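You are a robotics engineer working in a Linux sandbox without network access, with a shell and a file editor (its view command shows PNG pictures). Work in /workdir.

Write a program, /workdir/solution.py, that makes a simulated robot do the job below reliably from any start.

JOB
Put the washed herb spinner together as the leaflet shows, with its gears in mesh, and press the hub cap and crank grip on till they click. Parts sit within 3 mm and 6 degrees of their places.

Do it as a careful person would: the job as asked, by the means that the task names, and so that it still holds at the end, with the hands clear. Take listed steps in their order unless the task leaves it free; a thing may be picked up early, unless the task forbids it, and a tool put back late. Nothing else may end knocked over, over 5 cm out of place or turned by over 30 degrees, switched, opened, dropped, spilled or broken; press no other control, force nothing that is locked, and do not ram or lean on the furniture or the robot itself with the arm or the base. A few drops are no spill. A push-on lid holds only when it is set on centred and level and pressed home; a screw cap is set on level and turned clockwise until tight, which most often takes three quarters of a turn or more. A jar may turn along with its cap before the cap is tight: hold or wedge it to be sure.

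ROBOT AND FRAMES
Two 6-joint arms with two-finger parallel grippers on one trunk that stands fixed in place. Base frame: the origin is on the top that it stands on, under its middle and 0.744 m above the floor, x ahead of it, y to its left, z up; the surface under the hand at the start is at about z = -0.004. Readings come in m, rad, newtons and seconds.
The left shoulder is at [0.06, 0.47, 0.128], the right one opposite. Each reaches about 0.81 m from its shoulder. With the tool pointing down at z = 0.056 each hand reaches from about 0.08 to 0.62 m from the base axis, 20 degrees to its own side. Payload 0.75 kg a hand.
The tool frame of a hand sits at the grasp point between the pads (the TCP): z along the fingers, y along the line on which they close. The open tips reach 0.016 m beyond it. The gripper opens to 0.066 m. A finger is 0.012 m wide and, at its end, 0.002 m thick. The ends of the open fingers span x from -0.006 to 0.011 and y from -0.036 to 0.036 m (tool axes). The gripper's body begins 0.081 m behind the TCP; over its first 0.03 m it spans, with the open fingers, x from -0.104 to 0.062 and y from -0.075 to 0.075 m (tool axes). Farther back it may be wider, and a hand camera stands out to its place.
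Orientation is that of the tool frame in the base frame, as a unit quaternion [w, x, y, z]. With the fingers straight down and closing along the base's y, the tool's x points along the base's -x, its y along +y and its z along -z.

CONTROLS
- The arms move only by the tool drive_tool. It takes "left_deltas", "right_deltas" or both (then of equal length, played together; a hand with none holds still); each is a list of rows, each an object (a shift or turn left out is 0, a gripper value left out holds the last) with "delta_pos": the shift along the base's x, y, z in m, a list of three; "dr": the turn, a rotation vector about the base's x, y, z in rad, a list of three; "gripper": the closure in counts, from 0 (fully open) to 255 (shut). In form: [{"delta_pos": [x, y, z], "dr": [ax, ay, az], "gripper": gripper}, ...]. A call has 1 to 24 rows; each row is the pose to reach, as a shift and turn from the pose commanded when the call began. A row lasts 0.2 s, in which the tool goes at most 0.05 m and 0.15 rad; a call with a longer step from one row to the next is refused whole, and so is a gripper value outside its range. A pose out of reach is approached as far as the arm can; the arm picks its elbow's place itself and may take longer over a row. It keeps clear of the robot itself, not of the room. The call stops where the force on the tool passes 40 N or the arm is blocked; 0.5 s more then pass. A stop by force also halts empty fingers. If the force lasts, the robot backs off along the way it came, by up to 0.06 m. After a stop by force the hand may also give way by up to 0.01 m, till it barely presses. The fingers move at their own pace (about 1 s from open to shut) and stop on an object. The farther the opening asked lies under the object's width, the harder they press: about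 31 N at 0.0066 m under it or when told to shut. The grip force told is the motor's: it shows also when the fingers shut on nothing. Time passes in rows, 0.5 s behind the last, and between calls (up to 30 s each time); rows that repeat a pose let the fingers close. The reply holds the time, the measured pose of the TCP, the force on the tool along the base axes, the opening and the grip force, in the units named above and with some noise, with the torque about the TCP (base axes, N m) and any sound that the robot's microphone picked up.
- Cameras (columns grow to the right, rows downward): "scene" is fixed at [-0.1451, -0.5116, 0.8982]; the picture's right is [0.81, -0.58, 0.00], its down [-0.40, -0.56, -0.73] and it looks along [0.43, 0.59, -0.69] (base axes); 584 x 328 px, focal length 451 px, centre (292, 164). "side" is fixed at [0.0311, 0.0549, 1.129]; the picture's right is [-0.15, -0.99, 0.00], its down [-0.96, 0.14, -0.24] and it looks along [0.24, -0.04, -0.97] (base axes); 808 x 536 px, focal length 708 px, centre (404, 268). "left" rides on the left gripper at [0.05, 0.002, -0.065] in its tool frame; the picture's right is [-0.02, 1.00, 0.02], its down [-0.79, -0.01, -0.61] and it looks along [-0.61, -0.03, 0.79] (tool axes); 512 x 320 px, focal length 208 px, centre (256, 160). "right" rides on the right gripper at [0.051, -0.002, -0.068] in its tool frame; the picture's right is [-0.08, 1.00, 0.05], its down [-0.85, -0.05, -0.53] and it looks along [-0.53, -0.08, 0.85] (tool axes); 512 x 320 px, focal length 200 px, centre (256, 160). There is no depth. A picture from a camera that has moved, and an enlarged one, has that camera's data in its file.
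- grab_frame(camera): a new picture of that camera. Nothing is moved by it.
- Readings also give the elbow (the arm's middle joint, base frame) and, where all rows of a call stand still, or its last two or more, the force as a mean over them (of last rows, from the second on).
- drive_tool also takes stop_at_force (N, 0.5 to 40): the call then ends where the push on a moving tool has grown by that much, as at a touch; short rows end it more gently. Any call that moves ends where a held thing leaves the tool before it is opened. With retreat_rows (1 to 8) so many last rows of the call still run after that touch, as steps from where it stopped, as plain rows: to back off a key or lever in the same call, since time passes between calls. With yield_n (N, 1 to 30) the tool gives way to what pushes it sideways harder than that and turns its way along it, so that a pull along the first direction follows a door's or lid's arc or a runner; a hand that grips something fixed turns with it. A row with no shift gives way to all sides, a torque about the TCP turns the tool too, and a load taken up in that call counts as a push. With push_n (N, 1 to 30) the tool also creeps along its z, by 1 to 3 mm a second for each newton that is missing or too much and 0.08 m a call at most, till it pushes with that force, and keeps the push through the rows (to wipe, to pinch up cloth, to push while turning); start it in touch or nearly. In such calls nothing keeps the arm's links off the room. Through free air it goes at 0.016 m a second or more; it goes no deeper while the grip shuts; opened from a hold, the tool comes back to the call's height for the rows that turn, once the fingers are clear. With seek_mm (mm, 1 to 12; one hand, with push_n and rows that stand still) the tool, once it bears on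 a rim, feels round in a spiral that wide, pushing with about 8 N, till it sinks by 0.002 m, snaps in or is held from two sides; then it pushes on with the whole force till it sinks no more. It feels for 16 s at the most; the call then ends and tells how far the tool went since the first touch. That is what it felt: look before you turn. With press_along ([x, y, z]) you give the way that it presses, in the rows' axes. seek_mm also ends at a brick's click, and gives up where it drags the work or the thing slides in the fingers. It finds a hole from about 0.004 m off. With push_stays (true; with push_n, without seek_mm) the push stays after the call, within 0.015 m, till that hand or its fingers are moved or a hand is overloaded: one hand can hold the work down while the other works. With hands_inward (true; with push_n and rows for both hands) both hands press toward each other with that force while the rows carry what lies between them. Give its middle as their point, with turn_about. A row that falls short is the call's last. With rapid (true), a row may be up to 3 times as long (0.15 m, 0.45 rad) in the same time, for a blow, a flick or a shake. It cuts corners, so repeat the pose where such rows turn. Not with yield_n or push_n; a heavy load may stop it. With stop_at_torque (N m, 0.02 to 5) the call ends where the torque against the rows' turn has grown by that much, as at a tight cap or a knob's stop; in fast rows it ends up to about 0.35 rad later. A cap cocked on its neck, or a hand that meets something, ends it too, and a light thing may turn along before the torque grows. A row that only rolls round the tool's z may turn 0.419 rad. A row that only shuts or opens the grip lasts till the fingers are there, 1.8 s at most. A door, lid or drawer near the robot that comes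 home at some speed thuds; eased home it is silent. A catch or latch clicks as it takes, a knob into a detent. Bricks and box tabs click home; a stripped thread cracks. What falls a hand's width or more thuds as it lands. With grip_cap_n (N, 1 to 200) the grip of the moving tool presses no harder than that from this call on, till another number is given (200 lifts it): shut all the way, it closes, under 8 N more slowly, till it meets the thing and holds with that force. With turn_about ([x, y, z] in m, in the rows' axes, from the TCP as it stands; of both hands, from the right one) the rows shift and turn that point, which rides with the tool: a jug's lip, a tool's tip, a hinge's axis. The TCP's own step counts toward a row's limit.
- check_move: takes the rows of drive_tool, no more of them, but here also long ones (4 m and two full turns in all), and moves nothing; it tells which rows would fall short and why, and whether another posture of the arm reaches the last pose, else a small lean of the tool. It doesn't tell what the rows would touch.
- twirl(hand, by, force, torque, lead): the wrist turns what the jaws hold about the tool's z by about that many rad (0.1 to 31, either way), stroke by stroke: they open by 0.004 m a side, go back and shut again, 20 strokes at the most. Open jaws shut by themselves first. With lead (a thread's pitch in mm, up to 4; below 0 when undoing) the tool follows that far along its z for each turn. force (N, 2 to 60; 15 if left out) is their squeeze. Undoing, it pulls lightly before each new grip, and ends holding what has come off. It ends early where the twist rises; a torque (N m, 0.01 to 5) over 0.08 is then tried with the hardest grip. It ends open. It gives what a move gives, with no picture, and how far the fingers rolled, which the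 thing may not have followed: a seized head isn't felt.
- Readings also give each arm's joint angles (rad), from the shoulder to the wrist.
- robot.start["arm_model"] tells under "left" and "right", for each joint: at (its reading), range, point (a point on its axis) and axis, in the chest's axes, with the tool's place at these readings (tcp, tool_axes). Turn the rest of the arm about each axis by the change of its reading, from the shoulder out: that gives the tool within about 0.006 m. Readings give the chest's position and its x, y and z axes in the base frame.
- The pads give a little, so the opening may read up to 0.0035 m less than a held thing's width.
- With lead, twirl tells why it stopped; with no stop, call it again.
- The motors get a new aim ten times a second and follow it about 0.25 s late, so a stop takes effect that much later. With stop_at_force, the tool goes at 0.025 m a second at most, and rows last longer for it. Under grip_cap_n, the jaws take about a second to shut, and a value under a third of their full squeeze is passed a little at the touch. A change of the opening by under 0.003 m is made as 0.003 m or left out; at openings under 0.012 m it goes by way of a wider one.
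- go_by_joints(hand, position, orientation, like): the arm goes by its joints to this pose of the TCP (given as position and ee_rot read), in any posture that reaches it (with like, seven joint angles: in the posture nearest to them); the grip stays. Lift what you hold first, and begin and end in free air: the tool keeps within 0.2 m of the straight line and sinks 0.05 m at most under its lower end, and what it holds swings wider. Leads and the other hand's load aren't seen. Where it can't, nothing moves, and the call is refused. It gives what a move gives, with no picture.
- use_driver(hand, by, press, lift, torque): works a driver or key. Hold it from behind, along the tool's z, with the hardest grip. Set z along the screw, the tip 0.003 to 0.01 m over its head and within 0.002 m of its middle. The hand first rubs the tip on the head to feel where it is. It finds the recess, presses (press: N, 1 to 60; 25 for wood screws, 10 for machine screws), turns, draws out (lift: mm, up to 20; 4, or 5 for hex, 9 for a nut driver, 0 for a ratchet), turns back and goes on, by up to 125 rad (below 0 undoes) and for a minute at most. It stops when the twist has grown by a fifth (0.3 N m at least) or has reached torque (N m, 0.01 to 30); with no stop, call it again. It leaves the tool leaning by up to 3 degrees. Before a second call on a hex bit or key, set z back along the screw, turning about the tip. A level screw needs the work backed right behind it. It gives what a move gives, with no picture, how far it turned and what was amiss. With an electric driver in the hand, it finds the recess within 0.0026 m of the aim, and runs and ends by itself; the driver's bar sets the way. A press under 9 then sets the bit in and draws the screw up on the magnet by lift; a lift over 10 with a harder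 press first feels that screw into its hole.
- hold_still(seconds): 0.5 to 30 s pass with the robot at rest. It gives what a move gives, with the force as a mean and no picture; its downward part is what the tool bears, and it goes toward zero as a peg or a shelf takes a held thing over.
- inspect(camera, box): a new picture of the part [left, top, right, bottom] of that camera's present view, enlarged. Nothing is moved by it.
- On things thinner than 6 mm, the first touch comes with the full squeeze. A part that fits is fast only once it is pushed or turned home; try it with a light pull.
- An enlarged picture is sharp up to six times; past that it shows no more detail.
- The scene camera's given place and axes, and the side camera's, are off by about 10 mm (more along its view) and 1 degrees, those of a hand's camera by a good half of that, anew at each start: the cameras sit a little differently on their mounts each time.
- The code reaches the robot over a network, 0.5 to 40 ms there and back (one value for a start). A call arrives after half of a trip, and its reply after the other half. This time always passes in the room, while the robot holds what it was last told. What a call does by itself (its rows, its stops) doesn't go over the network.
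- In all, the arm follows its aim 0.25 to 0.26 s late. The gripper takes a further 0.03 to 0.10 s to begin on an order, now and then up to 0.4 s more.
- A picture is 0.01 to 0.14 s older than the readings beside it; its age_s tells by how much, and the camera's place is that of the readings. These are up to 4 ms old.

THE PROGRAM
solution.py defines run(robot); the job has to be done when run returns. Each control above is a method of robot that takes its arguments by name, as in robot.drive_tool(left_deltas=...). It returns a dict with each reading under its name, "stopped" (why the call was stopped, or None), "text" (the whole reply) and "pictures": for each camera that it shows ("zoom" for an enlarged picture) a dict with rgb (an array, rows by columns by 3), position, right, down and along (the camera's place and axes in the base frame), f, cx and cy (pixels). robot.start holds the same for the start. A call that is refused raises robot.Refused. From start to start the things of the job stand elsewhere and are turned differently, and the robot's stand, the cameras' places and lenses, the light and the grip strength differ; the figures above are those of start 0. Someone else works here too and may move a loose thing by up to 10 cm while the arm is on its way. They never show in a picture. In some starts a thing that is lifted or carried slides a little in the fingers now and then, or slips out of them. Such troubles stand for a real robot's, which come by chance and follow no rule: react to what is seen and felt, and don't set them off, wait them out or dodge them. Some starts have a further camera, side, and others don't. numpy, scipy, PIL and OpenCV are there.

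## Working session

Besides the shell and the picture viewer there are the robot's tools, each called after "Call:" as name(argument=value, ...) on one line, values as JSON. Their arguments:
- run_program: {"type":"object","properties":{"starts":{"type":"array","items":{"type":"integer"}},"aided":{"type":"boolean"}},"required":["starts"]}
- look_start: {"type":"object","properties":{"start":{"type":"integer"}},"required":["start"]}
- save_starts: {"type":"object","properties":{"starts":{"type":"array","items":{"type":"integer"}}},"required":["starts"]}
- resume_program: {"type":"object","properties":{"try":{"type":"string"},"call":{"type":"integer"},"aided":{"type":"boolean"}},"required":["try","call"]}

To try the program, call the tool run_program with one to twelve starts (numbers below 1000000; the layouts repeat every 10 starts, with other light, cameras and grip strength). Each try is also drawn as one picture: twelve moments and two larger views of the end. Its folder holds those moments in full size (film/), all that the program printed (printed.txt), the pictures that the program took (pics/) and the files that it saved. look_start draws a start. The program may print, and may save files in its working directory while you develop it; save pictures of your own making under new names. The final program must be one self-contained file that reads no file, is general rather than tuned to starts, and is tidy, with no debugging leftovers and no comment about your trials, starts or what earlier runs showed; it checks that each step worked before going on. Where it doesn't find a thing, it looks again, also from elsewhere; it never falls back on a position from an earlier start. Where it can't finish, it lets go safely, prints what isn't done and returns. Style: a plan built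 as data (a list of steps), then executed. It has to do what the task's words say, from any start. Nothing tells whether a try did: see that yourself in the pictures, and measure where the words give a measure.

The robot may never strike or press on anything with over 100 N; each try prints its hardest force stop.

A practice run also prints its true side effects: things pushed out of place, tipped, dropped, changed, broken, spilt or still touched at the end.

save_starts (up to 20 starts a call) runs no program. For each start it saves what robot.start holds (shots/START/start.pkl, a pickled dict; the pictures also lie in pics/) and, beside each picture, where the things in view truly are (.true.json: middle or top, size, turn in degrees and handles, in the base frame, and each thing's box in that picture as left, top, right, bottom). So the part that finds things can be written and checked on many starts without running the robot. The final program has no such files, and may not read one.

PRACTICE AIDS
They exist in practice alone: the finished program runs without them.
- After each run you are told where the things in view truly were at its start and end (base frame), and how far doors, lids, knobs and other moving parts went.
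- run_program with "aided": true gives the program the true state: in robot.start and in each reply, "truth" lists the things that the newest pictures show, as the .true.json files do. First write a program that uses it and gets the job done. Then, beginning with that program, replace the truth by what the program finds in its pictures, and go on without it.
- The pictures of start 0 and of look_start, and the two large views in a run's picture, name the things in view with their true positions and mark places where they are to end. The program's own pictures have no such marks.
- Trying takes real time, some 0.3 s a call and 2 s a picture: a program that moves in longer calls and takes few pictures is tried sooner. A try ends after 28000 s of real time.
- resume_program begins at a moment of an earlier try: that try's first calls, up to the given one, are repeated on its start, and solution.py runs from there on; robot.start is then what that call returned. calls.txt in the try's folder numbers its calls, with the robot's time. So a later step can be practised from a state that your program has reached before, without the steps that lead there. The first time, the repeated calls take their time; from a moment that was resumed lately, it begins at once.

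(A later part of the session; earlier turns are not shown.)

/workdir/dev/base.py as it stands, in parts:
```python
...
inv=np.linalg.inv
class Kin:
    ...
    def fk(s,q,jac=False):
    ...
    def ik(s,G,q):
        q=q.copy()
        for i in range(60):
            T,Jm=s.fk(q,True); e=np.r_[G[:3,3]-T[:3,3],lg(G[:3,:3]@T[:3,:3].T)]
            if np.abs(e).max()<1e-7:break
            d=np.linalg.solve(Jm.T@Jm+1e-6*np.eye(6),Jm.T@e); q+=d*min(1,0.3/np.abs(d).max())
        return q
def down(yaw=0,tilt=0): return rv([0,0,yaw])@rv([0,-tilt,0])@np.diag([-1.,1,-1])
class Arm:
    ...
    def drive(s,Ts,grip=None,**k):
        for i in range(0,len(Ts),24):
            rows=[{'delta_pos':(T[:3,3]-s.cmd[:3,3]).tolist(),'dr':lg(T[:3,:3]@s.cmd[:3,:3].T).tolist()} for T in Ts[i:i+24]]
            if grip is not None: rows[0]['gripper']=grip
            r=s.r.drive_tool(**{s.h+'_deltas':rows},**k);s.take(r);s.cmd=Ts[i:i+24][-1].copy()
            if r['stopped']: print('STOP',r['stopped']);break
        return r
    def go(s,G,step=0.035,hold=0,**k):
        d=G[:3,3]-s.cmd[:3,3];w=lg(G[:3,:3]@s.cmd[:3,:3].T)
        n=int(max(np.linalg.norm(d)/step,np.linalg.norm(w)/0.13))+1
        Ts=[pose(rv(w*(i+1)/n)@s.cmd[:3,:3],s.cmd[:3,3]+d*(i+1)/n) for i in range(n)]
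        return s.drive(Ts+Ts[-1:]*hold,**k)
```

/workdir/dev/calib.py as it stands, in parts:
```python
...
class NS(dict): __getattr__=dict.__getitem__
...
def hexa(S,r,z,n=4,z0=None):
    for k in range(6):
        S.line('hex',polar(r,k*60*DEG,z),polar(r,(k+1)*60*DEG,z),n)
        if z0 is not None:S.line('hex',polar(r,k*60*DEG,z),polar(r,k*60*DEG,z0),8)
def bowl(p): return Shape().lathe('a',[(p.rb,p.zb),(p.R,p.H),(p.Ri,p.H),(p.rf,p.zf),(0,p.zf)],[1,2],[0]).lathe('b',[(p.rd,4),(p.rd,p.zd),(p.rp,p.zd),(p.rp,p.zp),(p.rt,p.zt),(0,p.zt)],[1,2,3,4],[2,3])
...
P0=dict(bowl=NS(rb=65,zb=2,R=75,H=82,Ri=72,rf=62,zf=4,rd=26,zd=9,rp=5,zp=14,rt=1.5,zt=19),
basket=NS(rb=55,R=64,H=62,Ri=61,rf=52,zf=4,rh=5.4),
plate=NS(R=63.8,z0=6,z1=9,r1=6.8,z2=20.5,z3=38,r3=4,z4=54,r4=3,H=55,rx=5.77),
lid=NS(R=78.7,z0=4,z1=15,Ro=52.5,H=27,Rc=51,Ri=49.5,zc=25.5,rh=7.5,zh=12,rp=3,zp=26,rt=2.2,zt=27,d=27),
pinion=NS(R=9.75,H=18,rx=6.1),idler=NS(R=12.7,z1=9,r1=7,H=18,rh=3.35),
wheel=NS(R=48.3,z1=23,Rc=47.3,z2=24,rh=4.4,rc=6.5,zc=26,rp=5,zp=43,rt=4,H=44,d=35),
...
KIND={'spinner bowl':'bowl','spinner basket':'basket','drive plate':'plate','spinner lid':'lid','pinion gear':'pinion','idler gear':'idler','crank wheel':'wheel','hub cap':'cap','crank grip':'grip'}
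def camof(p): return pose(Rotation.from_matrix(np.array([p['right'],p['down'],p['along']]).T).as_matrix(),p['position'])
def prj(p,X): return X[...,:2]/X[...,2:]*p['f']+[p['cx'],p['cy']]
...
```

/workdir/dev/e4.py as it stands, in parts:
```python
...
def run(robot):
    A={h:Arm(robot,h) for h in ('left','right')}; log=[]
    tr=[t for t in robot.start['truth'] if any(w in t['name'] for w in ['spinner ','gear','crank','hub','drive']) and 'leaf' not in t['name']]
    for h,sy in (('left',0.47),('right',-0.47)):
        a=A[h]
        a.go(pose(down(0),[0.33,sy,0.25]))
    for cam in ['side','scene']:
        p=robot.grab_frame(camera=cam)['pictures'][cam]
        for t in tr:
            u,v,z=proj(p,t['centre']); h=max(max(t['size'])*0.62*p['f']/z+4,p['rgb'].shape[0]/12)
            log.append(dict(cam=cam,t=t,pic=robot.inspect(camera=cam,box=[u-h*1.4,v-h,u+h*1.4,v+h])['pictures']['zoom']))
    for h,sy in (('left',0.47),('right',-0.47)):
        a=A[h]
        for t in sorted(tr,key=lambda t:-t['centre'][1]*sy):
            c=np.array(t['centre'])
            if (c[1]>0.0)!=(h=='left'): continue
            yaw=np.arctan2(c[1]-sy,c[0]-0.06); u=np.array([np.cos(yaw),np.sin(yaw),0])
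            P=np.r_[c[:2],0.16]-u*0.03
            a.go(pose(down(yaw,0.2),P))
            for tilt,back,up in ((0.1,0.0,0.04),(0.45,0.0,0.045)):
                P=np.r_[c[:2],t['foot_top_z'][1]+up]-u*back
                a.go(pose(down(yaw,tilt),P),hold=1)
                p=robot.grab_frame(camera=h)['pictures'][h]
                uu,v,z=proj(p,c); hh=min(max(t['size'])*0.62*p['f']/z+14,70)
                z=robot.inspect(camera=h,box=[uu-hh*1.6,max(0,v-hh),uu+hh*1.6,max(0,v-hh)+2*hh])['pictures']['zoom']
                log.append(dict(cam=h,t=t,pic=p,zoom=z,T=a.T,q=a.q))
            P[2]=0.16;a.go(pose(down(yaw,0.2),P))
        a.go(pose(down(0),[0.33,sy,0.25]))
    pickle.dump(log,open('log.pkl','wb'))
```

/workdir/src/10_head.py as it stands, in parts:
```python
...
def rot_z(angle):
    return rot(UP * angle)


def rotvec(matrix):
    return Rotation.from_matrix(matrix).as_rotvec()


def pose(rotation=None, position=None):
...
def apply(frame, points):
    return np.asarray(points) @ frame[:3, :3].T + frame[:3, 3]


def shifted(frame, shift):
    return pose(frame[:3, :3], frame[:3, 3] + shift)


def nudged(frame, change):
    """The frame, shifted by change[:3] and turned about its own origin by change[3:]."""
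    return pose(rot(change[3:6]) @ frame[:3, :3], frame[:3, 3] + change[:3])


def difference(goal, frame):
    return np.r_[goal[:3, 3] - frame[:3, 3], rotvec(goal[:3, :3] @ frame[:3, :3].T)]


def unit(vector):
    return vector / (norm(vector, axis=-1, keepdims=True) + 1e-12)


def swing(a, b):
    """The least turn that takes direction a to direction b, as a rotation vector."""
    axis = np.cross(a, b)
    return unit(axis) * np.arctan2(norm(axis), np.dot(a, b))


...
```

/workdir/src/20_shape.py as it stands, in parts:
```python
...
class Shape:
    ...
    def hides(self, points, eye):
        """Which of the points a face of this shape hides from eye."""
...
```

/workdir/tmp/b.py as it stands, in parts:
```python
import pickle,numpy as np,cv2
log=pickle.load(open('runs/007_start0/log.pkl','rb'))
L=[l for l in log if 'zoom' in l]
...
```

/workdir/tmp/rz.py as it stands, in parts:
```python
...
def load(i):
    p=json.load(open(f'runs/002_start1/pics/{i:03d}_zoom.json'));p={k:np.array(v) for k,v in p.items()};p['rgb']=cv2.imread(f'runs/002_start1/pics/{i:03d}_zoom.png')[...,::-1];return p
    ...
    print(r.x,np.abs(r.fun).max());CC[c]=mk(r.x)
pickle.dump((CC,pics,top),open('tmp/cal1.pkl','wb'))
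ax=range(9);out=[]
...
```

View /workdir/tmp/a.png

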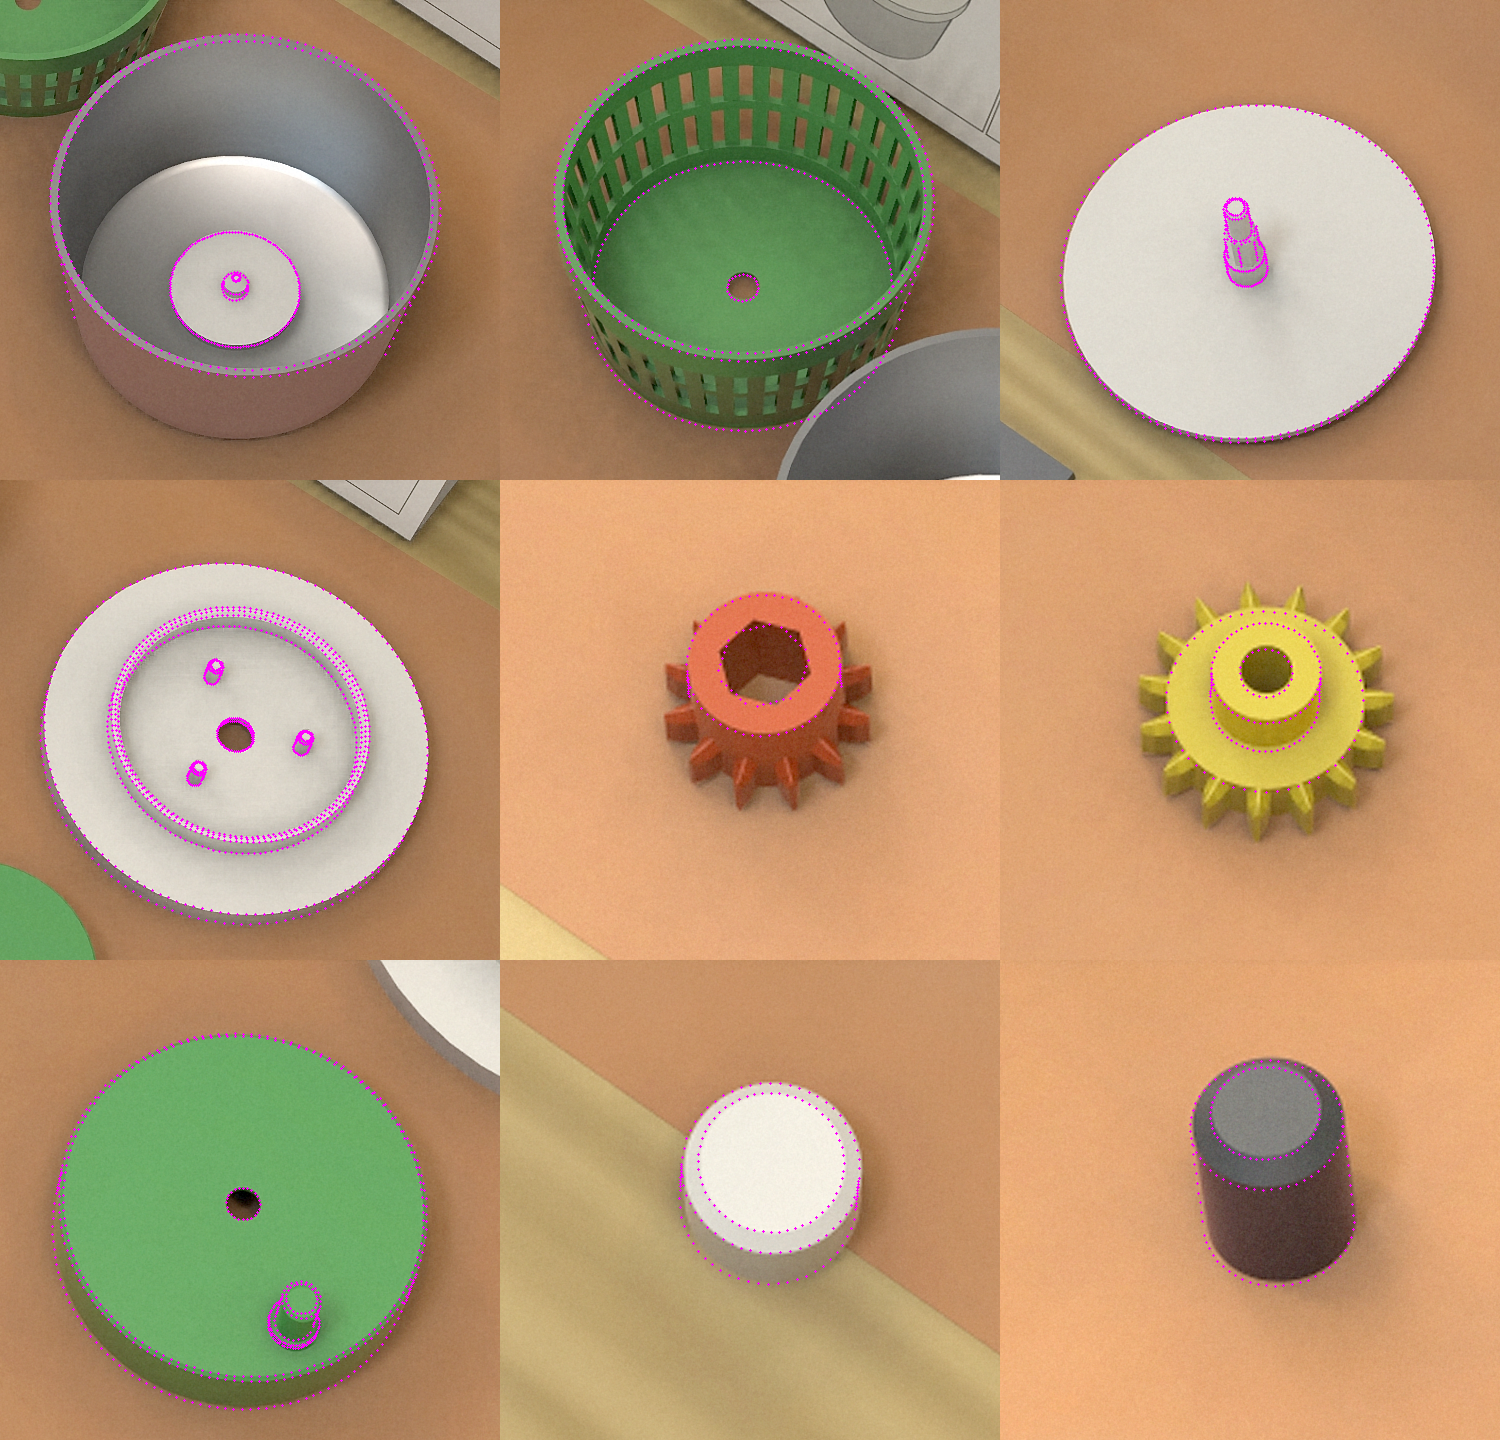

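```bash
cd /workdir; cat > src/30_view.py <<'E'
# ---------------------------------------------------------------- measuring in pictures

class Picture:
    def __init__(self, data):
        self.rgb = cv2.GaussianBlur(np.asarray(data["rgb"], np.float32), (0, 0), 0.7)
        self.f, self.centre = float(data["f"]), np.array([data["cx"], data["cy"]], float) - 0.5
        self.size = np.array(self.rgb.shape[1::-1])
        axes = np.array([data["right"], data["down"], data["along"]]).T
        self.camera = pose(Rotation.from_matrix(axes).as_matrix(), data["position"])

    def project(self, local):
        return local[..., :2] / np.maximum(local[..., 2:], 1e-3) * self.f + self.centre

    def shows(self, pixels, margin=3):
        return ((pixels > margin) & (pixels < self.size - 1 - margin)).all(-1)

    def sample(self, pixels, image=None):
        pixels = np.asarray(pixels, np.float32)
        return cv2.remap(self.rgb if image is None else image, pixels[..., 0], pixels[..., 1],
                         cv2.INTER_LINEAR, borderMode=cv2.BORDER_REPLICATE)

    def edges_across(self, pixels, normals, reach):
        """Offsets (px) and strengths (0 to 1) of the clearest edges along each normal."""
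        steps = np.arange(-reach - 4, reach + 5)
        line = pixels[:, None] + steps[:, None] * normals[:, None]
        along = normals[:, None, ::-1] * (1, -1)
        colour = np.mean([self.sample(line + k * along) for k in (-2, -1, 0, 1, 2)], 0)
        slope = (colour[:, 2:] - colour[:, :-2]) / 2
        size = norm(slope, axis=-1)
        before, middle, after = size[:, 2:-4], size[:, 3:-3], size[:, 4:-2]
        sharp = np.minimum(middle, norm(slope[:, 3:-3] - (slope[:, :-6] + slope[:, 6:]) / 2, axis=-1))
        sharp = sharp / (1.0 + 0.008 * colour[:, 4:-4].mean(-1))
        strength = np.where((middle > before) & (middle >= after), sharp ** 2 / (sharp ** 2 + 2 * sharp + 1.5), 0)
        offset = steps[4:-4] + 0.5 * (before - after) / np.minimum(before - 2 * middle + after, -1e-6)
        best = np.argsort(-strength, 1)[:, :5]
        return np.take_along_axis(offset, best, 1), np.take_along_axis(strength, best, 1)


@dataclass
class Fit:
    pose: np.ndarray
    score: float = 0.0
    count: int = 0
    scores: dict = field(default_factory=dict)
    spread: np.ndarray = field(default_factory=lambda: np.eye(6))


class View:
    """The pictures taken from one place of a camera, and the fitting of shapes to them."""

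    def __init__(self, picture, camera, scale):
        self.pictures, self.camera, self.scale = [picture], camera, scale * MM
        self.screens = []

    def screen(self, shape, frame, scale=None):
        """Declares a body that hides what lies behind it."""
        self.screens.append((shape, inv(frame), scale or self.scale))

    def hidden(self, points):
        hidden = np.zeros(len(points), bool)
        for shape, back, scale in self.screens:
            hidden |= shape.hides(apply(back, points) / scale, apply(back, self.camera[:3, 3]) / scale)
        return hidden

    def local(self, points):
        return (points - self.camera[:3, 3]) @ self.camera[:3, :3]

    def outline(self, shape, frame, only=None):
        """The visible edge points of a shape at this pose, with their directions and tags."""
        eye = apply(inv(frame), self.camera[:3, 3]) / self.scale
        points, tangents, tags = shape.outline(eye)
        world = apply(frame, points * self.scale)
        keep = self.pictures[0].shows(self.pictures[0].project(self.local(world)))
        if only is not None:
            keep &= np.isin(tags, only)
        keep[keep] = ~shape.hides(points[keep], eye) & ~self.hidden(world[keep])
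        return world[keep], tangents[keep] @ frame[:3, :3].T, tags[keep]

    def edges(self, points, tangents, reach):
        """For each point: the direction across its edge, the offsets (m) and strengths of edges seen there, and the blur."""
        local, heading = self.local(points), tangents @ self.camera[:3, :3]
        flat = local[:, :2] / local[:, 2:]
        normals = unit(heading[:, :2] - flat * heading[:, 2:])[:, ::-1] * (1, -1)
        across = np.c_[normals, -(normals * flat).sum(1)] @ self.camera[:3, :3].T
        offsets, strengths, blur = np.zeros((len(points), 5)), np.zeros((len(points), 5)), np.ones(len(points))
        left = np.ones(len(points), bool)
        for picture in sorted(self.pictures, key=lambda p: -p.f):
            pixels = picture.project(local)
            mine = left & picture.shows(pixels)
            if mine.any():
                grain = local[mine, 2] / picture.f
                width = int(np.clip(reach / np.median(grain), 3, 60))
                found, strengths[mine] = picture.edges_across(pixels[mine], normals[mine], width)
                offsets[mine], blur[mine] = found * grain[:, None], np.hypot(0.55 * grain, 0.08 * MM)
                left &= ~mine
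        return across, offsets, strengths, blur

    def support(self, shape, frame, only=None, slack=0.0):
        """How well the picture's edges bear out the shape at this pose, from 0 to 1."""
        points, tangents, _ = self.outline(shape, frame, only)
        if len(points) < 4:
            return 0.0
        _, offsets, strengths, blur = self.edges(points, tangents, 2 * slack)
        width = np.hypot(blur, slack)[:, None]
        return float((strengths * np.exp(-0.5 * (offsets / width) ** 2)).max(1).sum() / (len(points) + 6))

    def _settle(self, shape, frame, prior, stiffness, reach, only):
        """One round of fitting: edges are gathered once, and several starts are annealed onto them."""
        points, tangents, tags = self.outline(shape, frame, only)
        if len(points) < 12:
            return Fit(frame)
        across, offsets, strengths, blur = self.edges(points, tangents, reach)
        slope = np.c_[across, np.cross(points - frame[:3, 3], across)]
        home = difference(prior, frame)
        loose = inv(slope.T @ slope / (len(points) * (reach / 6) ** 2) + stiffness)
        starts = 16 if reach > 1.2 * MM else 1
        change = np.random.default_rng(0).standard_normal((starts, 6)) @ np.linalg.cholesky(loose).T
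        change[0] = 0
        for share in np.r_[np.geomspace(0.3, 0.02, 10), 0, 0, 0]:
            width = np.hypot(blur, reach * share)
            miss = offsets - (change @ slope.T)[..., None]
            pull = strengths * np.exp(-0.5 * (miss / width[:, None]) ** 2)
            nearest = pull.argmax(-1)[..., None]
            weight = np.take_along_axis(pull, nearest, -1)[..., 0]
            weighted = slope.T * (weight / width ** 2)[:, None]
            hessian = weighted @ slope + stiffness
            push = weighted @ np.take_along_axis(miss, nearest, -1) + ((home - change) @ stiffness)[..., None]
            change = change + np.linalg.solve(hessian, push)[..., 0]
        strain = (((change - home) @ stiffness) * (change - home)).sum(1)
        best = np.argmax(weight.sum(1) - strain / 2)
        scores = {tag: float(weight[best, tags == tag].mean()) for tag in set(tags.tolist())}
        return Fit(nudged(frame, change[best]), float(weight[best].mean()), len(points), scores, inv(hessian[best]))

    def fit(self, shape, guess, shift, tilt, spin=0.01 * DEG, only=None, reach=None):
        """Fits a shape's pose, given a guess and its likely errors in place, tilt and turn about its axis."""
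        axes = guess[:3, :3]
        stiffness = np.zeros((6, 6))
        stiffness[:3, :3] = axes @ np.diag(np.ones(3) / np.square(shift)) @ axes.T
        stiffness[3:, 3:] = axes @ np.diag(1 / np.square([tilt, tilt, spin])) @ axes.T
        result, reach = Fit(guess), reach or min(2.5 * np.max(shift), 8 * MM)
        for width in (reach, reach / 2, min(reach / 4, 1.1 * MM), 0.4 * MM):
            result = self._settle(shape, result.pose, guess, stiffness, width, only)
        return result

    def search(self, shape, guess, radius, depth, only=None):
        """The pose, shifted across and along the line of sight, at which the shape's edges match best."""
        points, tangents, _ = self.outline(shape, guess, only)
        if len(points) < 12:
            return guess
        thin = slice(None, None, len(points) // 200 + 1)
        local, heading = self.local(points[thin]), tangents[thin] @ self.camera[:3, :3]
        picture = max((p for p in self.pictures if p.shows(p.project(local)).mean() > 0.8), key=lambda p: p.f)
        ray = unit(local.mean(0))
        step = max(radius / 14, 0.8 * norm(local.mean(0)) / picture.f)
        heading = heading[:, :2] - local[:, :2] / local[:, 2:] * heading[:, 2:]
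        bins = np.round((np.arctan2(heading[:, 1], heading[:, 0]) / np.pi + 0.5) * 6).astype(int) % 6
        maps = self._edge_maps(picture, 0.7 * step * picture.f / np.median(local[:, 2]))
        side = unit(np.cross(ray, (0, 1, 0)))
        across, along = np.arange(-radius, radius + step / 2, step), np.linspace(-depth, depth, 7)
        shifts = np.stack(np.meshgrid(across, across, along), -1).reshape(-1, 3) @ [side, np.cross(ray, side), ray]
        pixels = np.clip(np.round(picture.project(local + shifts[:, None])), 0, picture.size - 1).astype(int)
        best = maps[bins, pixels[..., 1], pixels[..., 0]].sum(1).argmax()
        return shifted(guess, self.camera[:3, :3] @ shifts[best])

    @staticmethod
    def _edge_maps(picture, blur):
        fine = picture.rgb - cv2.GaussianBlur(picture.rgb, (0, 0), 3)
        dx, dy = cv2.Sobel(fine, -1, 1, 0) / 8, cv2.Sobel(fine, -1, 0, 1) / 8
        floor = 1.5 + 0.02 * picture.rgb.mean(-1)
        sizes = np.array([norm(dx * np.cos(a) + dy * np.sin(a), axis=-1) for a in np.arange(6) * np.pi / 6])
        maps = (sizes - sizes.mean(0)) / (sizes.max(0) + floor)
        maps[:, [0, -1]], maps[:, :, [0, -1]] = 0, 0
        return np.array([cv2.GaussianBlur(m, (0, 0), max(blur, 0.6)) for m in maps])

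    def spin(self, shape, frame, tag, period, steps, slack):
        """The pose, turned about its axis, at which the tagged edges match best, and by what lead."""
        angles = (np.arange(steps) / steps - 0.5) * period
        scores = np.array([self.support(shape, frame @ pose(rot_z(a)), [tag], slack) for a in angles])
        return frame @ pose(rot_z(angles[scores.argmax()])), float(scores.max() - np.median(scores))


E
cat > tmp/c.py <<'E'
exec(open('dev/calib.py').read().replace('k*60*DEG','(k+.5)*60*DEG').replace('(k+1)*60*DEG','(k+1.5)*60*DEG'));exec(open('src/30_view.py').read())
import time
log=pickle.load(open('runs/007_start0/log.pkl','rb'))
out=[];res=[]
for l in log:
    t=l['t'];n=KIND[t['name']];S=globals()[n](P0[n]);t0=time.time()
    P=Picture(l['pic']);v=View(P,P.camera,0.964)
    if 'zoom' in l:v.pictures.append(Picture(l['zoom']))
    G=pose(rot_z(t['yaw']*DEG),[*t['centre'][:2],t['foot_top_z'][0]])
    if 'zoom' in l:
        v0=View(P,P.camera,0.964);g=v0.search(S,G,0.025,0.015);g=v.search(S,g,0.004,0.008);f=v.fit(S,g,0.008,4*DEG,2*DEG,reach=0.006 if t['size'][0]>0.05 else 0.002)
    else:
        g=v.search(S,G,0.03,0.01);g=v.search(S,g,0.004,0.01);f=v.fit(S,g,0.015,1*DEG,1*DEG,reach=0.002)
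    res.append((l,n,f.pose,G))
    print(l['cam'],n,round(f.score,2),f.count,difference(f.pose,G)*[1e3,1e3,1e3,57.3,57.3,57.3],round(time.time()-t0,1))
pickle.dump(res,open('tmp/res.pkl','wb'))
E
python3 tmp/c.py
```

```text
side bowl 0.73 485 [11.17 -5.17 18.55 -0.33 -0.32  0.  ] 0.4
side basket 0.75 452 [11.07 -6.16 16.7  -0.3  -0.38 -0.  ] 0.3
side plate 0.61 416 [ 8.71 -6.88 22.21 -0.33 -0.38  0.23] 0.3
side lid 0.41 1078 [ 9.77 -3.48 20.8  -0.    0.32  0.04] 0.3
side pinion 0.82 110 [ 7.17 -8.19 23.26 -0.18 -0.46  0.1 ] 0.3
side idler 0.79 182 [11.05 -2.62 28.57 -0.53 -0.6  -0.  ] 0.3
side idler 0.8 182 [10.05 -6.62 26.54 -0.17 -0.66 -0.  ] 0.3
side idler 0.8 181 [ 9.84 -5.44 26.87 -0.22 -0.63 -0.  ] 0.3
side wheel 0.53 531 [12.74 -4.49 19.63 -0.53 -1.08  0.64] 0.3
side cap 0.83 157 [11.59 -4.82 22.16 -0.2  -0.55 -0.  ] 0.3
side grip 0.81 157 [12.4  -5.89 16.05 -0.33 -0.36  0.  ] 0.3
scene bowl 0.78 443 [-13.38 -11.78  10.57  -0.35  -0.28  -0.  ] 0.2
scene basket 0.81 419 [-14.03 -13.19   9.22  -0.36  -0.28  -0.  ] 0.2
scene plate 0.62 412 [-17.11 -16.08  13.69  -0.34  -0.28   0.76] 0.2
scene lid 0.51 1070 [-15.02 -12.3   12.39  -0.49  -0.09   0.18] 0.2
scene pinion 0.78 110 [-8.14 -2.12 -0.13  0.29 -0.44  0.1 ] 0.1
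scene idler 0.75 182 [-14.13 -13.62  18.23  -0.26  -0.41   0.  ] 0.2
scene idler 0.79 174 [-14.67 -15.61  14.24  -0.03  -0.4   -0.  ] 0.2
scene idler 0.79 173 [-14.75 -14.58  14.42  -0.11  -0.4   -0.  ] 0.2
scene wheel 0.52 536 [-12.53 -12.05  12.45  -0.07  -0.31   1.29] 0.2
scene cap 0.69 158 [-13.46 -13.42  13.45  -0.31  -0.14   0.  ] 0.2
scene grip 0.76 158 [-11.69 -10.8    6.63  -0.4   -0.24   0.  ] 0.2
left pinion 0.8 110 [-4.06 -5.15  6.62 -0.1   0.84 -3.95] 0.1
left pinion 0.77 110 [-5.56 -3.44  5.44  1.48  0.69 -3.72] 0.1
left plate 0.55 312 [-4.72 -3.95  6.81 -0.14  0.46 -1.94] 0.2
left plate 0.56 287 [-5.64 -0.57  5.36  1.37  0.03 -2.87] 0.2
left basket 0.64 342 [-5.33 -2.63  6.04 -0.12  0.47  0.  ] 0.2
left basket 0.76 274 [-5.15  0.92  4.63  1.22 -0.33 -0.  ] 0.1
left grip 0.7 155 [-4.94  0.58  7.29 -0.13  0.53 -0.  ] 0.2
left grip 0.72 154 [-4.18  2.76  5.95  0.5  -0.82 -0.  ] 0.2
left bowl 0.6 429 [-5.93 -2.02  7.03 -0.18  0.64  0.  ] 0.1
left bowl 0.54 337 [-4.63  2.16  5.97  1.18 -0.21  0.  ] 0.1
left idler 0.72 176 [-5.82 -0.26  8.39 -0.24  0.57  0.  ] 0.2
left idler 0.76 170 [-5.36  2.14  6.8   0.56 -0.87 -0.  ] 0.2
left idler 0.69 174 [-6.52  0.59  8.82 -0.29  0.61  0.  ] 0.2
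left idler 0.74 170 [-5.8   2.88  7.35  0.36 -0.87  0.  ] 0.2
left cap 0.73 155 [-5.84  0.74  9.9  -0.15  0.72 -0.  ] 0.2
left cap 0.76 144 [-5.4   3.07  8.37  0.32 -0.76 -0.  ] 0.2
right idler 0.64 178 [-4.96 -4.99  4.86  0.34  1.64  0.  ] 0.2
right idler 0.74 170 [-5.81 -5.35  2.83  1.03  2.62  0.  ] 0.2
right lid 0.41 974 [-6.21 -3.48  0.69  0.62  1.66 -4.51] 0.2
right lid 0.4 885 [-6.32 -3.66 -1.31  1.53  2.51 -4.45] 0.2
right wheel 0.49 486 [-4.89 -5.29  4.66  0.3   1.69 -1.44] 0.2
right wheel 0.48 370 [-6.   -5.15  2.38  0.85  2.84 -3.49] 0.2
```

```bash
cd /workdir; sed -i 's/k\*60\*DEG/(k+.5)*60*DEG/g; s/(k+1)\*60\*DEG/(k+1.5)*60*DEG/' dev/calib.py; cat > tmp/d.py <<'E'
exec(open('dev/calib.py').read());exec(open('src/30_view.py').read())
res=pickle.load(open('tmp/res.pkl','rb'))
CC,pics,top=pickle.load(open('tmp/cal1.pkl','rb'))
yaw=dict(bowl=-88,basket=-93,plate=-89,lid=-67,pinion=-39,idler=-76,wheel=-125,cap=0,grip=0)
obs=[]
for l,n,T,G in res:
    P=Picture(l['pic']);v=View(P,P.camera,0.964)
    if 'zoom' in l:v.pictures.append(Picture(l['zoom']))
    obs.append([n,v,T,G,l['cam']+'0'])
for c in CC:
    for n in P0:
        P=Picture(pics[c][n]);v=View(P,CC[c],0.976);G=pose(rot_z(yaw[n]*DEG),[*top[n][:2],-0.0041]);S=globals()[n](P0[n])
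        obs.append([n,v,v.fit(S,v.search(S,G,0.003,0.015),0.015,DEG,DEG,reach=0.002).pose,G,c+'1'])
for n in P0:
    B=globals()[n];p=NS(P0[n]);keys=[k for k in p if k!='R'];O=[o for o in obs if o[0]==n]
    for it,w in enumerate([0.8,0.7,0.6,0.5,0.4,0.3,0.3,0.2,0.2,0.1,0.1,0.05,0.05,0,0]):
        if p.R<20:w/=3
        K=len(keys);N=K+6*len(O);H=np.zeros((N,N));g=np.zeros(N);S=B(p);Sd=[B(NS(p,**{k:p[k]+0.01})) for k in keys];sc=[]
        for i,(_,v,T,G,_) in enumerate(O):
            eye=apply(inv(T),v.camera[:3,3])/v.scale;P,Tg,_=S.outline(eye);W=apply(T,P*v.scale)
            m=~S.hides(P,eye)&v.pictures[0].shows(v.pictures[0].project(v.local(W)))
            ac,of,st,bl=v.edges(W[m],Tg[m]@T[:3,:3].T,(3*w+0.4)*MM);wd=np.hypot(bl,w*MM)
            pull=st*np.exp(-0.5*(of/wd[:,None])**2);j=pull.argmax(1);r=of[np.arange(len(j)),j];wt=pull.max(1)/wd**2;sc.append(pull.max(1).mean())
            J=np.zeros((m.sum(),N))
            for k in range(K):J[:,k]=(((Sd[k].outline(eye)[0]-P)[m]*v.scale/0.01)@T[:3,:3].T*ac).sum(1)
            J[:,K+6*i:K+6*i+6]=np.c_[ac,np.cross(W[m]-T[:3,3],ac)]
            H+=J.T*wt@J;g+=J.T@(wt*r)
        H+=np.diag(np.r_[np.ones(K)*4,np.tile([1e4]*3+[3e3]*3,len(O))]);d=np.linalg.solve(H,g)
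        for k in range(K):p[keys[k]]+=d[k]
        for i,o in enumerate(O):o[2]=nudged(o[2],d[K+6*i:])
    sd=np.sqrt(np.diag(inv(H)))
    print(n,'R',p.R,' '.join(f'{k}={p[k]:.2f}'+('?' if sd[i]>0.1 else '') for i,k in enumerate(keys)),np.array(sc))
from scipy.optimize import least_squares
for c in ['side0','scene0','side1','scene1']:
    O=[o for o in obs if o[4]==c];C0=O[0][1].camera
    L=np.array([o[1].local(o[2][:3,3]) for o in O]);Tr=np.array([o[3][:3,3] for o in O])
    def f(x):
        X=apply(inv(nudged(C0,x)),Tr);return (X[:,:2]/X[:,2:]-L[:,:2]/L[:,2:]).ravel()*1300
    r=least_squares(f,np.zeros(6));X=apply(inv(nudged(C0,r.x)),Tr)
    print(c,r.x*1e3,r.fun.std().round(2),' '.join(f'{o[0]}={o[1].scale*1e3*x:.4f}' for o,x in zip(O,X[:,2]/L[:,2])))
E
python3 tmp/d.py
```

```text
bowl R 75 rb=64.75? zb=2.04? H=82.15? Ri=71.88 rf=62.00? zf=4.00? rd=26.05 zd=9.03? rp=4.96 zp=14.62? rt=1.42 zt=18.16? [0.77 0.81 0.65 0.58 0.8  0.83]
basket R 64 rb=55.02 H=62.05? Ri=60.90 rf=52.11 zf=3.95? rh=5.50 [0.79 0.82 0.68 0.78 0.76 0.69]
plate R 63.8 z0=5.84? z1=8.77? r1=6.96 z2=20.73? z3=38.68? r3=3.96 z4=53.76? r4=2.92 H=54.73? rx=5.81 [0.65 0.64 0.58 0.62 0.65 0.73]
lid R 78.7 z0=2.91? z1=14.82? Ro=52.28 H=26.83? Rc=50.39 Ri=48.93 zc=25.24? rh=7.51 zh=14.83? rp=2.86 zp=23.02? rt=2.99 zt=28.87? d=26.88 [0.68 0.7  0.62 0.64 0.69 0.65]
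pinion R 9.75 H=18.01? rx=6.08 [0.83 0.78 0.81 0.79 0.75 0.68]
idler R 12.7 z1=9.07? r1=6.94 H=18.01? rh=3.25 [0.83 0.85 0.85 0.77 0.82 0.82 0.76 0.8  0.73 0.79 0.68 0.77 0.69 0.77]
wheel R 48.3 z1=21.22 Rc=47.37 z2=22.45 rh=4.45 rc=6.54 zc=25.44 rp=4.99 zp=41.34? rt=3.97 H=42.28? d=35.98 [0.68 0.65 0.47 0.58 0.62 0.64]
cap R 11 z1=11.95 rt=8.98 H=13.99 [0.83 0.69 0.73 0.77 0.7  0.61]
grip R 10.5 rb=10.45 z1=25.10 rt=7.52 H=28.20 [0.82 0.77 0.7  0.72 0.7  0.73]
side0 [-14.48   3.44 -13.72   2.29  -1.03  -3.69] 0.35 bowl=0.9691 basket=0.9678 plate=0.9725 lid=0.9719 pinion=0.9752 idler=0.9801 idler=0.9793 idler=0.9794 wheel=0.9713 cap=0.9723 grip=0.9661
scene0 [ 8.34  8.15 -8.46  3.59  0.52 -4.87] 0.51 bowl=0.9692 basket=0.9684 plate=0.9725 lid=0.9728 pinion=0.9600 idler=0.9794 idler=0.9781 idler=0.9776 wheel=0.9723 cap=0.9722 grip=0.9650
side1 [ 1.52  3.54  2.78 -2.51  1.93 -0.49] 0.17 bowl=0.9795 basket=0.9787 plate=0.9810 lid=0.9830 pinion=0.9850 idler=0.9893 wheel=0.9823 cap=0.9811 grip=0.9782
scene1 [ 3.35 -2.18  0.14  2.21  4.23  0.61] 0.42 bowl=0.9795 basket=0.9789 plate=0.9832 lid=0.9839 pinion=0.9842 idler=0.9902 wheel=0.9829 cap=0.9833 grip=0.9758
```

```bash
cd /workdir
cat > dev/e5.py <<'E'
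def run(robot):
    a=Arm(robot,'left'); log=[]; fl=[]; rng=np.random.default_rng(0)
    b=Arm(robot,'right'); b.go(pose(down(1.5),[0.2,-0.15,0.2]));b.go(pose(down(1.5),[0.14,-0.15,0.08]))
    a.go(pose(down(-0.4,0.3),[0.5,0.25,0.16]))
    for c in (a,b):
        for g in (0,90,170,225,255,0):
            c.drive([c.cmd],grip=g)
            fl.append(dict(h=c.h,w=c.w,T=c.T,pic=robot.grab_frame(camera=c.h)['pictures'][c.h],zoom=robot.inspect(camera=c.h,box=[146,90,386,240])['pictures']['zoom']))
    pickle.dump(fl,open('fing.pkl','wb'))
    W=np.array([5.5,11,8,4,2,7])*1e-3
    P=[0.38,0.2,0.14];yaw=np.arctan2(P[1]-0.47,P[0]-0.06);u=np.array([np.cos(yaw),np.sin(yaw),0]);v=np.cross([0,0,1],u);z=np.array([0,0,1.])
    G=pose(down(yaw),P); a.go(G); q0=a.k.ik(G,a.q)
    sh=lambda d:pose(G[:3,:3],G[:3,3]+d)
    def rec(m): log.append(dict(m=m,G=a.cmd,q=a.q,T=a.T,F=np.array(a.last.get('left_mean force',a.F)),M=a.M,t=a.last['t'],pic=robot.grab_frame(camera='left')['pictures']['left']))
    dith=lambda:a.drive([a.k.fk(q0+W*x*[1,1,-1,-1][i%4]) for i,x in enumerate(np.repeat(np.linspace(1.6,0.6,11),2))]+[G])
    dith()
    for x in list(np.arange(0,2.6,0.25))+list(np.arange(2.25,-2.6,-0.25)):
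        a.drive([sh(u*x*1e-3)]*8);rec('a')
    for n in range(8):
        a.drive([sh(z*0.02)]*2+[sh(z*0.02*x) for x in np.linspace(1,0,20)]);rec('b')
    for n in range(8):
        a.drive([sh(z*0.02)]*2+[sh(z*0.02*x) for x in np.linspace(1,0,6)]);rec('c')
    for x in np.arange(1,13): a.drive([sh(-z*x*1e-3)]);rec('d')
    dith()
    for x in list(np.arange(0,6,0.5))+list(np.arange(5,-6,-0.5)):
        a.drive([sh(v*x*1e-3)]);rec('e')
    pickle.dump((a.k.__dict__,log),open('log.pkl','wb'))
E
cat dev/base.py dev/e5.py > solution.py; cat > tmp/e.py <<'E'
exec(open('dev/calib.py').read());exec(open('src/30_view.py').read())
sys.path.insert(0,'dev');import base
d=sorted(glob.glob('runs/*/log.pkl'))[-1] if len(sys.argv)<2 else sys.argv[1]
kd,log=pickle.load(open(d,'rb')); k=base.Kin.__new__(base.Kin);k.__dict__=kd
S=bowl(NS(P0['bowl'],R=74.77,Ri=71.66,zp=14.5,zt=18));G=pose(None,[0.38,0.183,-0.004]);g=None
X=inv(log[0]['T'])@camof(log[0]['pic'])
for i,l in enumerate(log):
    P=Picture(l['pic']);v=View(P,P.camera,0.972)
    if g is None: g=v.fit(S,v.search(S,G,0.025,0.015),0.008,4*DEG).pose
    f=v.fit(S,g,0.002,1*DEG,reach=0.003).pose
    # camera rotation from tilt of fit, position from fit
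    D=pose(rot(swing(f[:3,2],g[:3,2])));D[:3,3]=g[:3,3]-D[:3,:3]@f[:3,3]
    T=D@P.camera@inv(X);R=log[0]['G'][:3,:3]@np.diag([-1,1,-1]);o=log[0]['G'][:3,3]
    print(l['m'],'cmd',(l['G'][:3,3]-o)@R*1e3,'read',(l['T'][:3,3]-o)@R*1e3,'true',(T[:3,3]-o)@R*1e3,'tilt',(rotvec(D[:3,:3])@R*1e3)[:2].round(1),'F',(l['F']@R).round(1))
E
```

```text
(no output)
```

Call:
run_program(starts=[0])

```text
start 0: the program ran to its end; ended at 193 s after 228 calls; force stops 0; side effects: none; picture: runs/008_start0/film.png
truly, at the start (base frame, m): spinner bowl middle [0.38, 0.183, 0.036], turned -63.0 degrees; spinner basket middle [0.268, 0.36, 0.026], turned -121.0 degrees; drive plate middle [0.453, 0.37, 0.023], turned -97.0 degrees; spinner lid middle [0.459, -0.045, 0.009], turned -102.0 degrees; pinion gear middle [0.518, 0.448, 0.005], turned -72.0 degrees; idler gear middle [0.269, -0.138, 0.005], turned -94.0 degrees; idler gear middle [0.26, 0.169, 0.005], turned -111.0 degrees; idler gear middle [0.256, 0.121, 0.005], turned -63.0 degrees; crank wheel middle [0.322, -0.016, 0.017], turned -99.0 degrees; hub cap middle [0.225, 0.013, 0.003], turned 87.0 degrees; crank grip middle [0.173, 0.218, 0.009], turned 78.0 degrees; sediment cartridge middle [0.452, -0.395, 0.042], turned -106.0 degrees; resin cartridge middle [0.34, -0.371, 0.042], turned -116.0 degrees; filter base middle [0.369, -0.571, 0.019], turned -107.0 degrees; filter housing middle [0.486, -0.293, 0.056], turned 103.0 degrees; seal ring middle [0.226, -0.458, 0.012], turned -92.0 degrees
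truly, at the end (base frame, m): spinner bowl middle [0.38, 0.183, 0.036], turned -63.0 degrees; spinner basket middle [0.268, 0.36, 0.026], turned -121.0 degrees; drive plate middle [0.453, 0.37, 0.023], turned -97.0 degrees; spinner lid middle [0.459, -0.045, 0.009], turned -102.0 degrees; pinion gear middle [0.518, 0.448, 0.005], turned -72.0 degrees; idler gear middle [0.269, -0.138, 0.005], turned -94.0 degrees; idler gear middle [0.26, 0.169, 0.005], turned -111.0 degrees; idler gear middle [0.256, 0.121, 0.005], turned -63.0 degrees; crank wheel middle [0.322, -0.016, 0.017], turned -99.0 degrees; hub cap middle [0.225, 0.013, 0.003], turned 87.0 degrees; crank grip middle [0.173, 0.218, 0.009], turned 78.0 degrees; filter housing middle [0.202, -0.276, 0.056], turned 83.0 degrees; filter housing middle [0.352, -0.212, 0.056], turned 44.0 degrees; carbon cartridge middle [0.209, -0.366, 0.042], turned -140.0 degrees; herb spinner leaflet middle [0.668, 0.157, 0.136], turned -92.0 degrees; resin cartridge middle [0.34, -0.371, 0.042], turned -116.0 degrees
```

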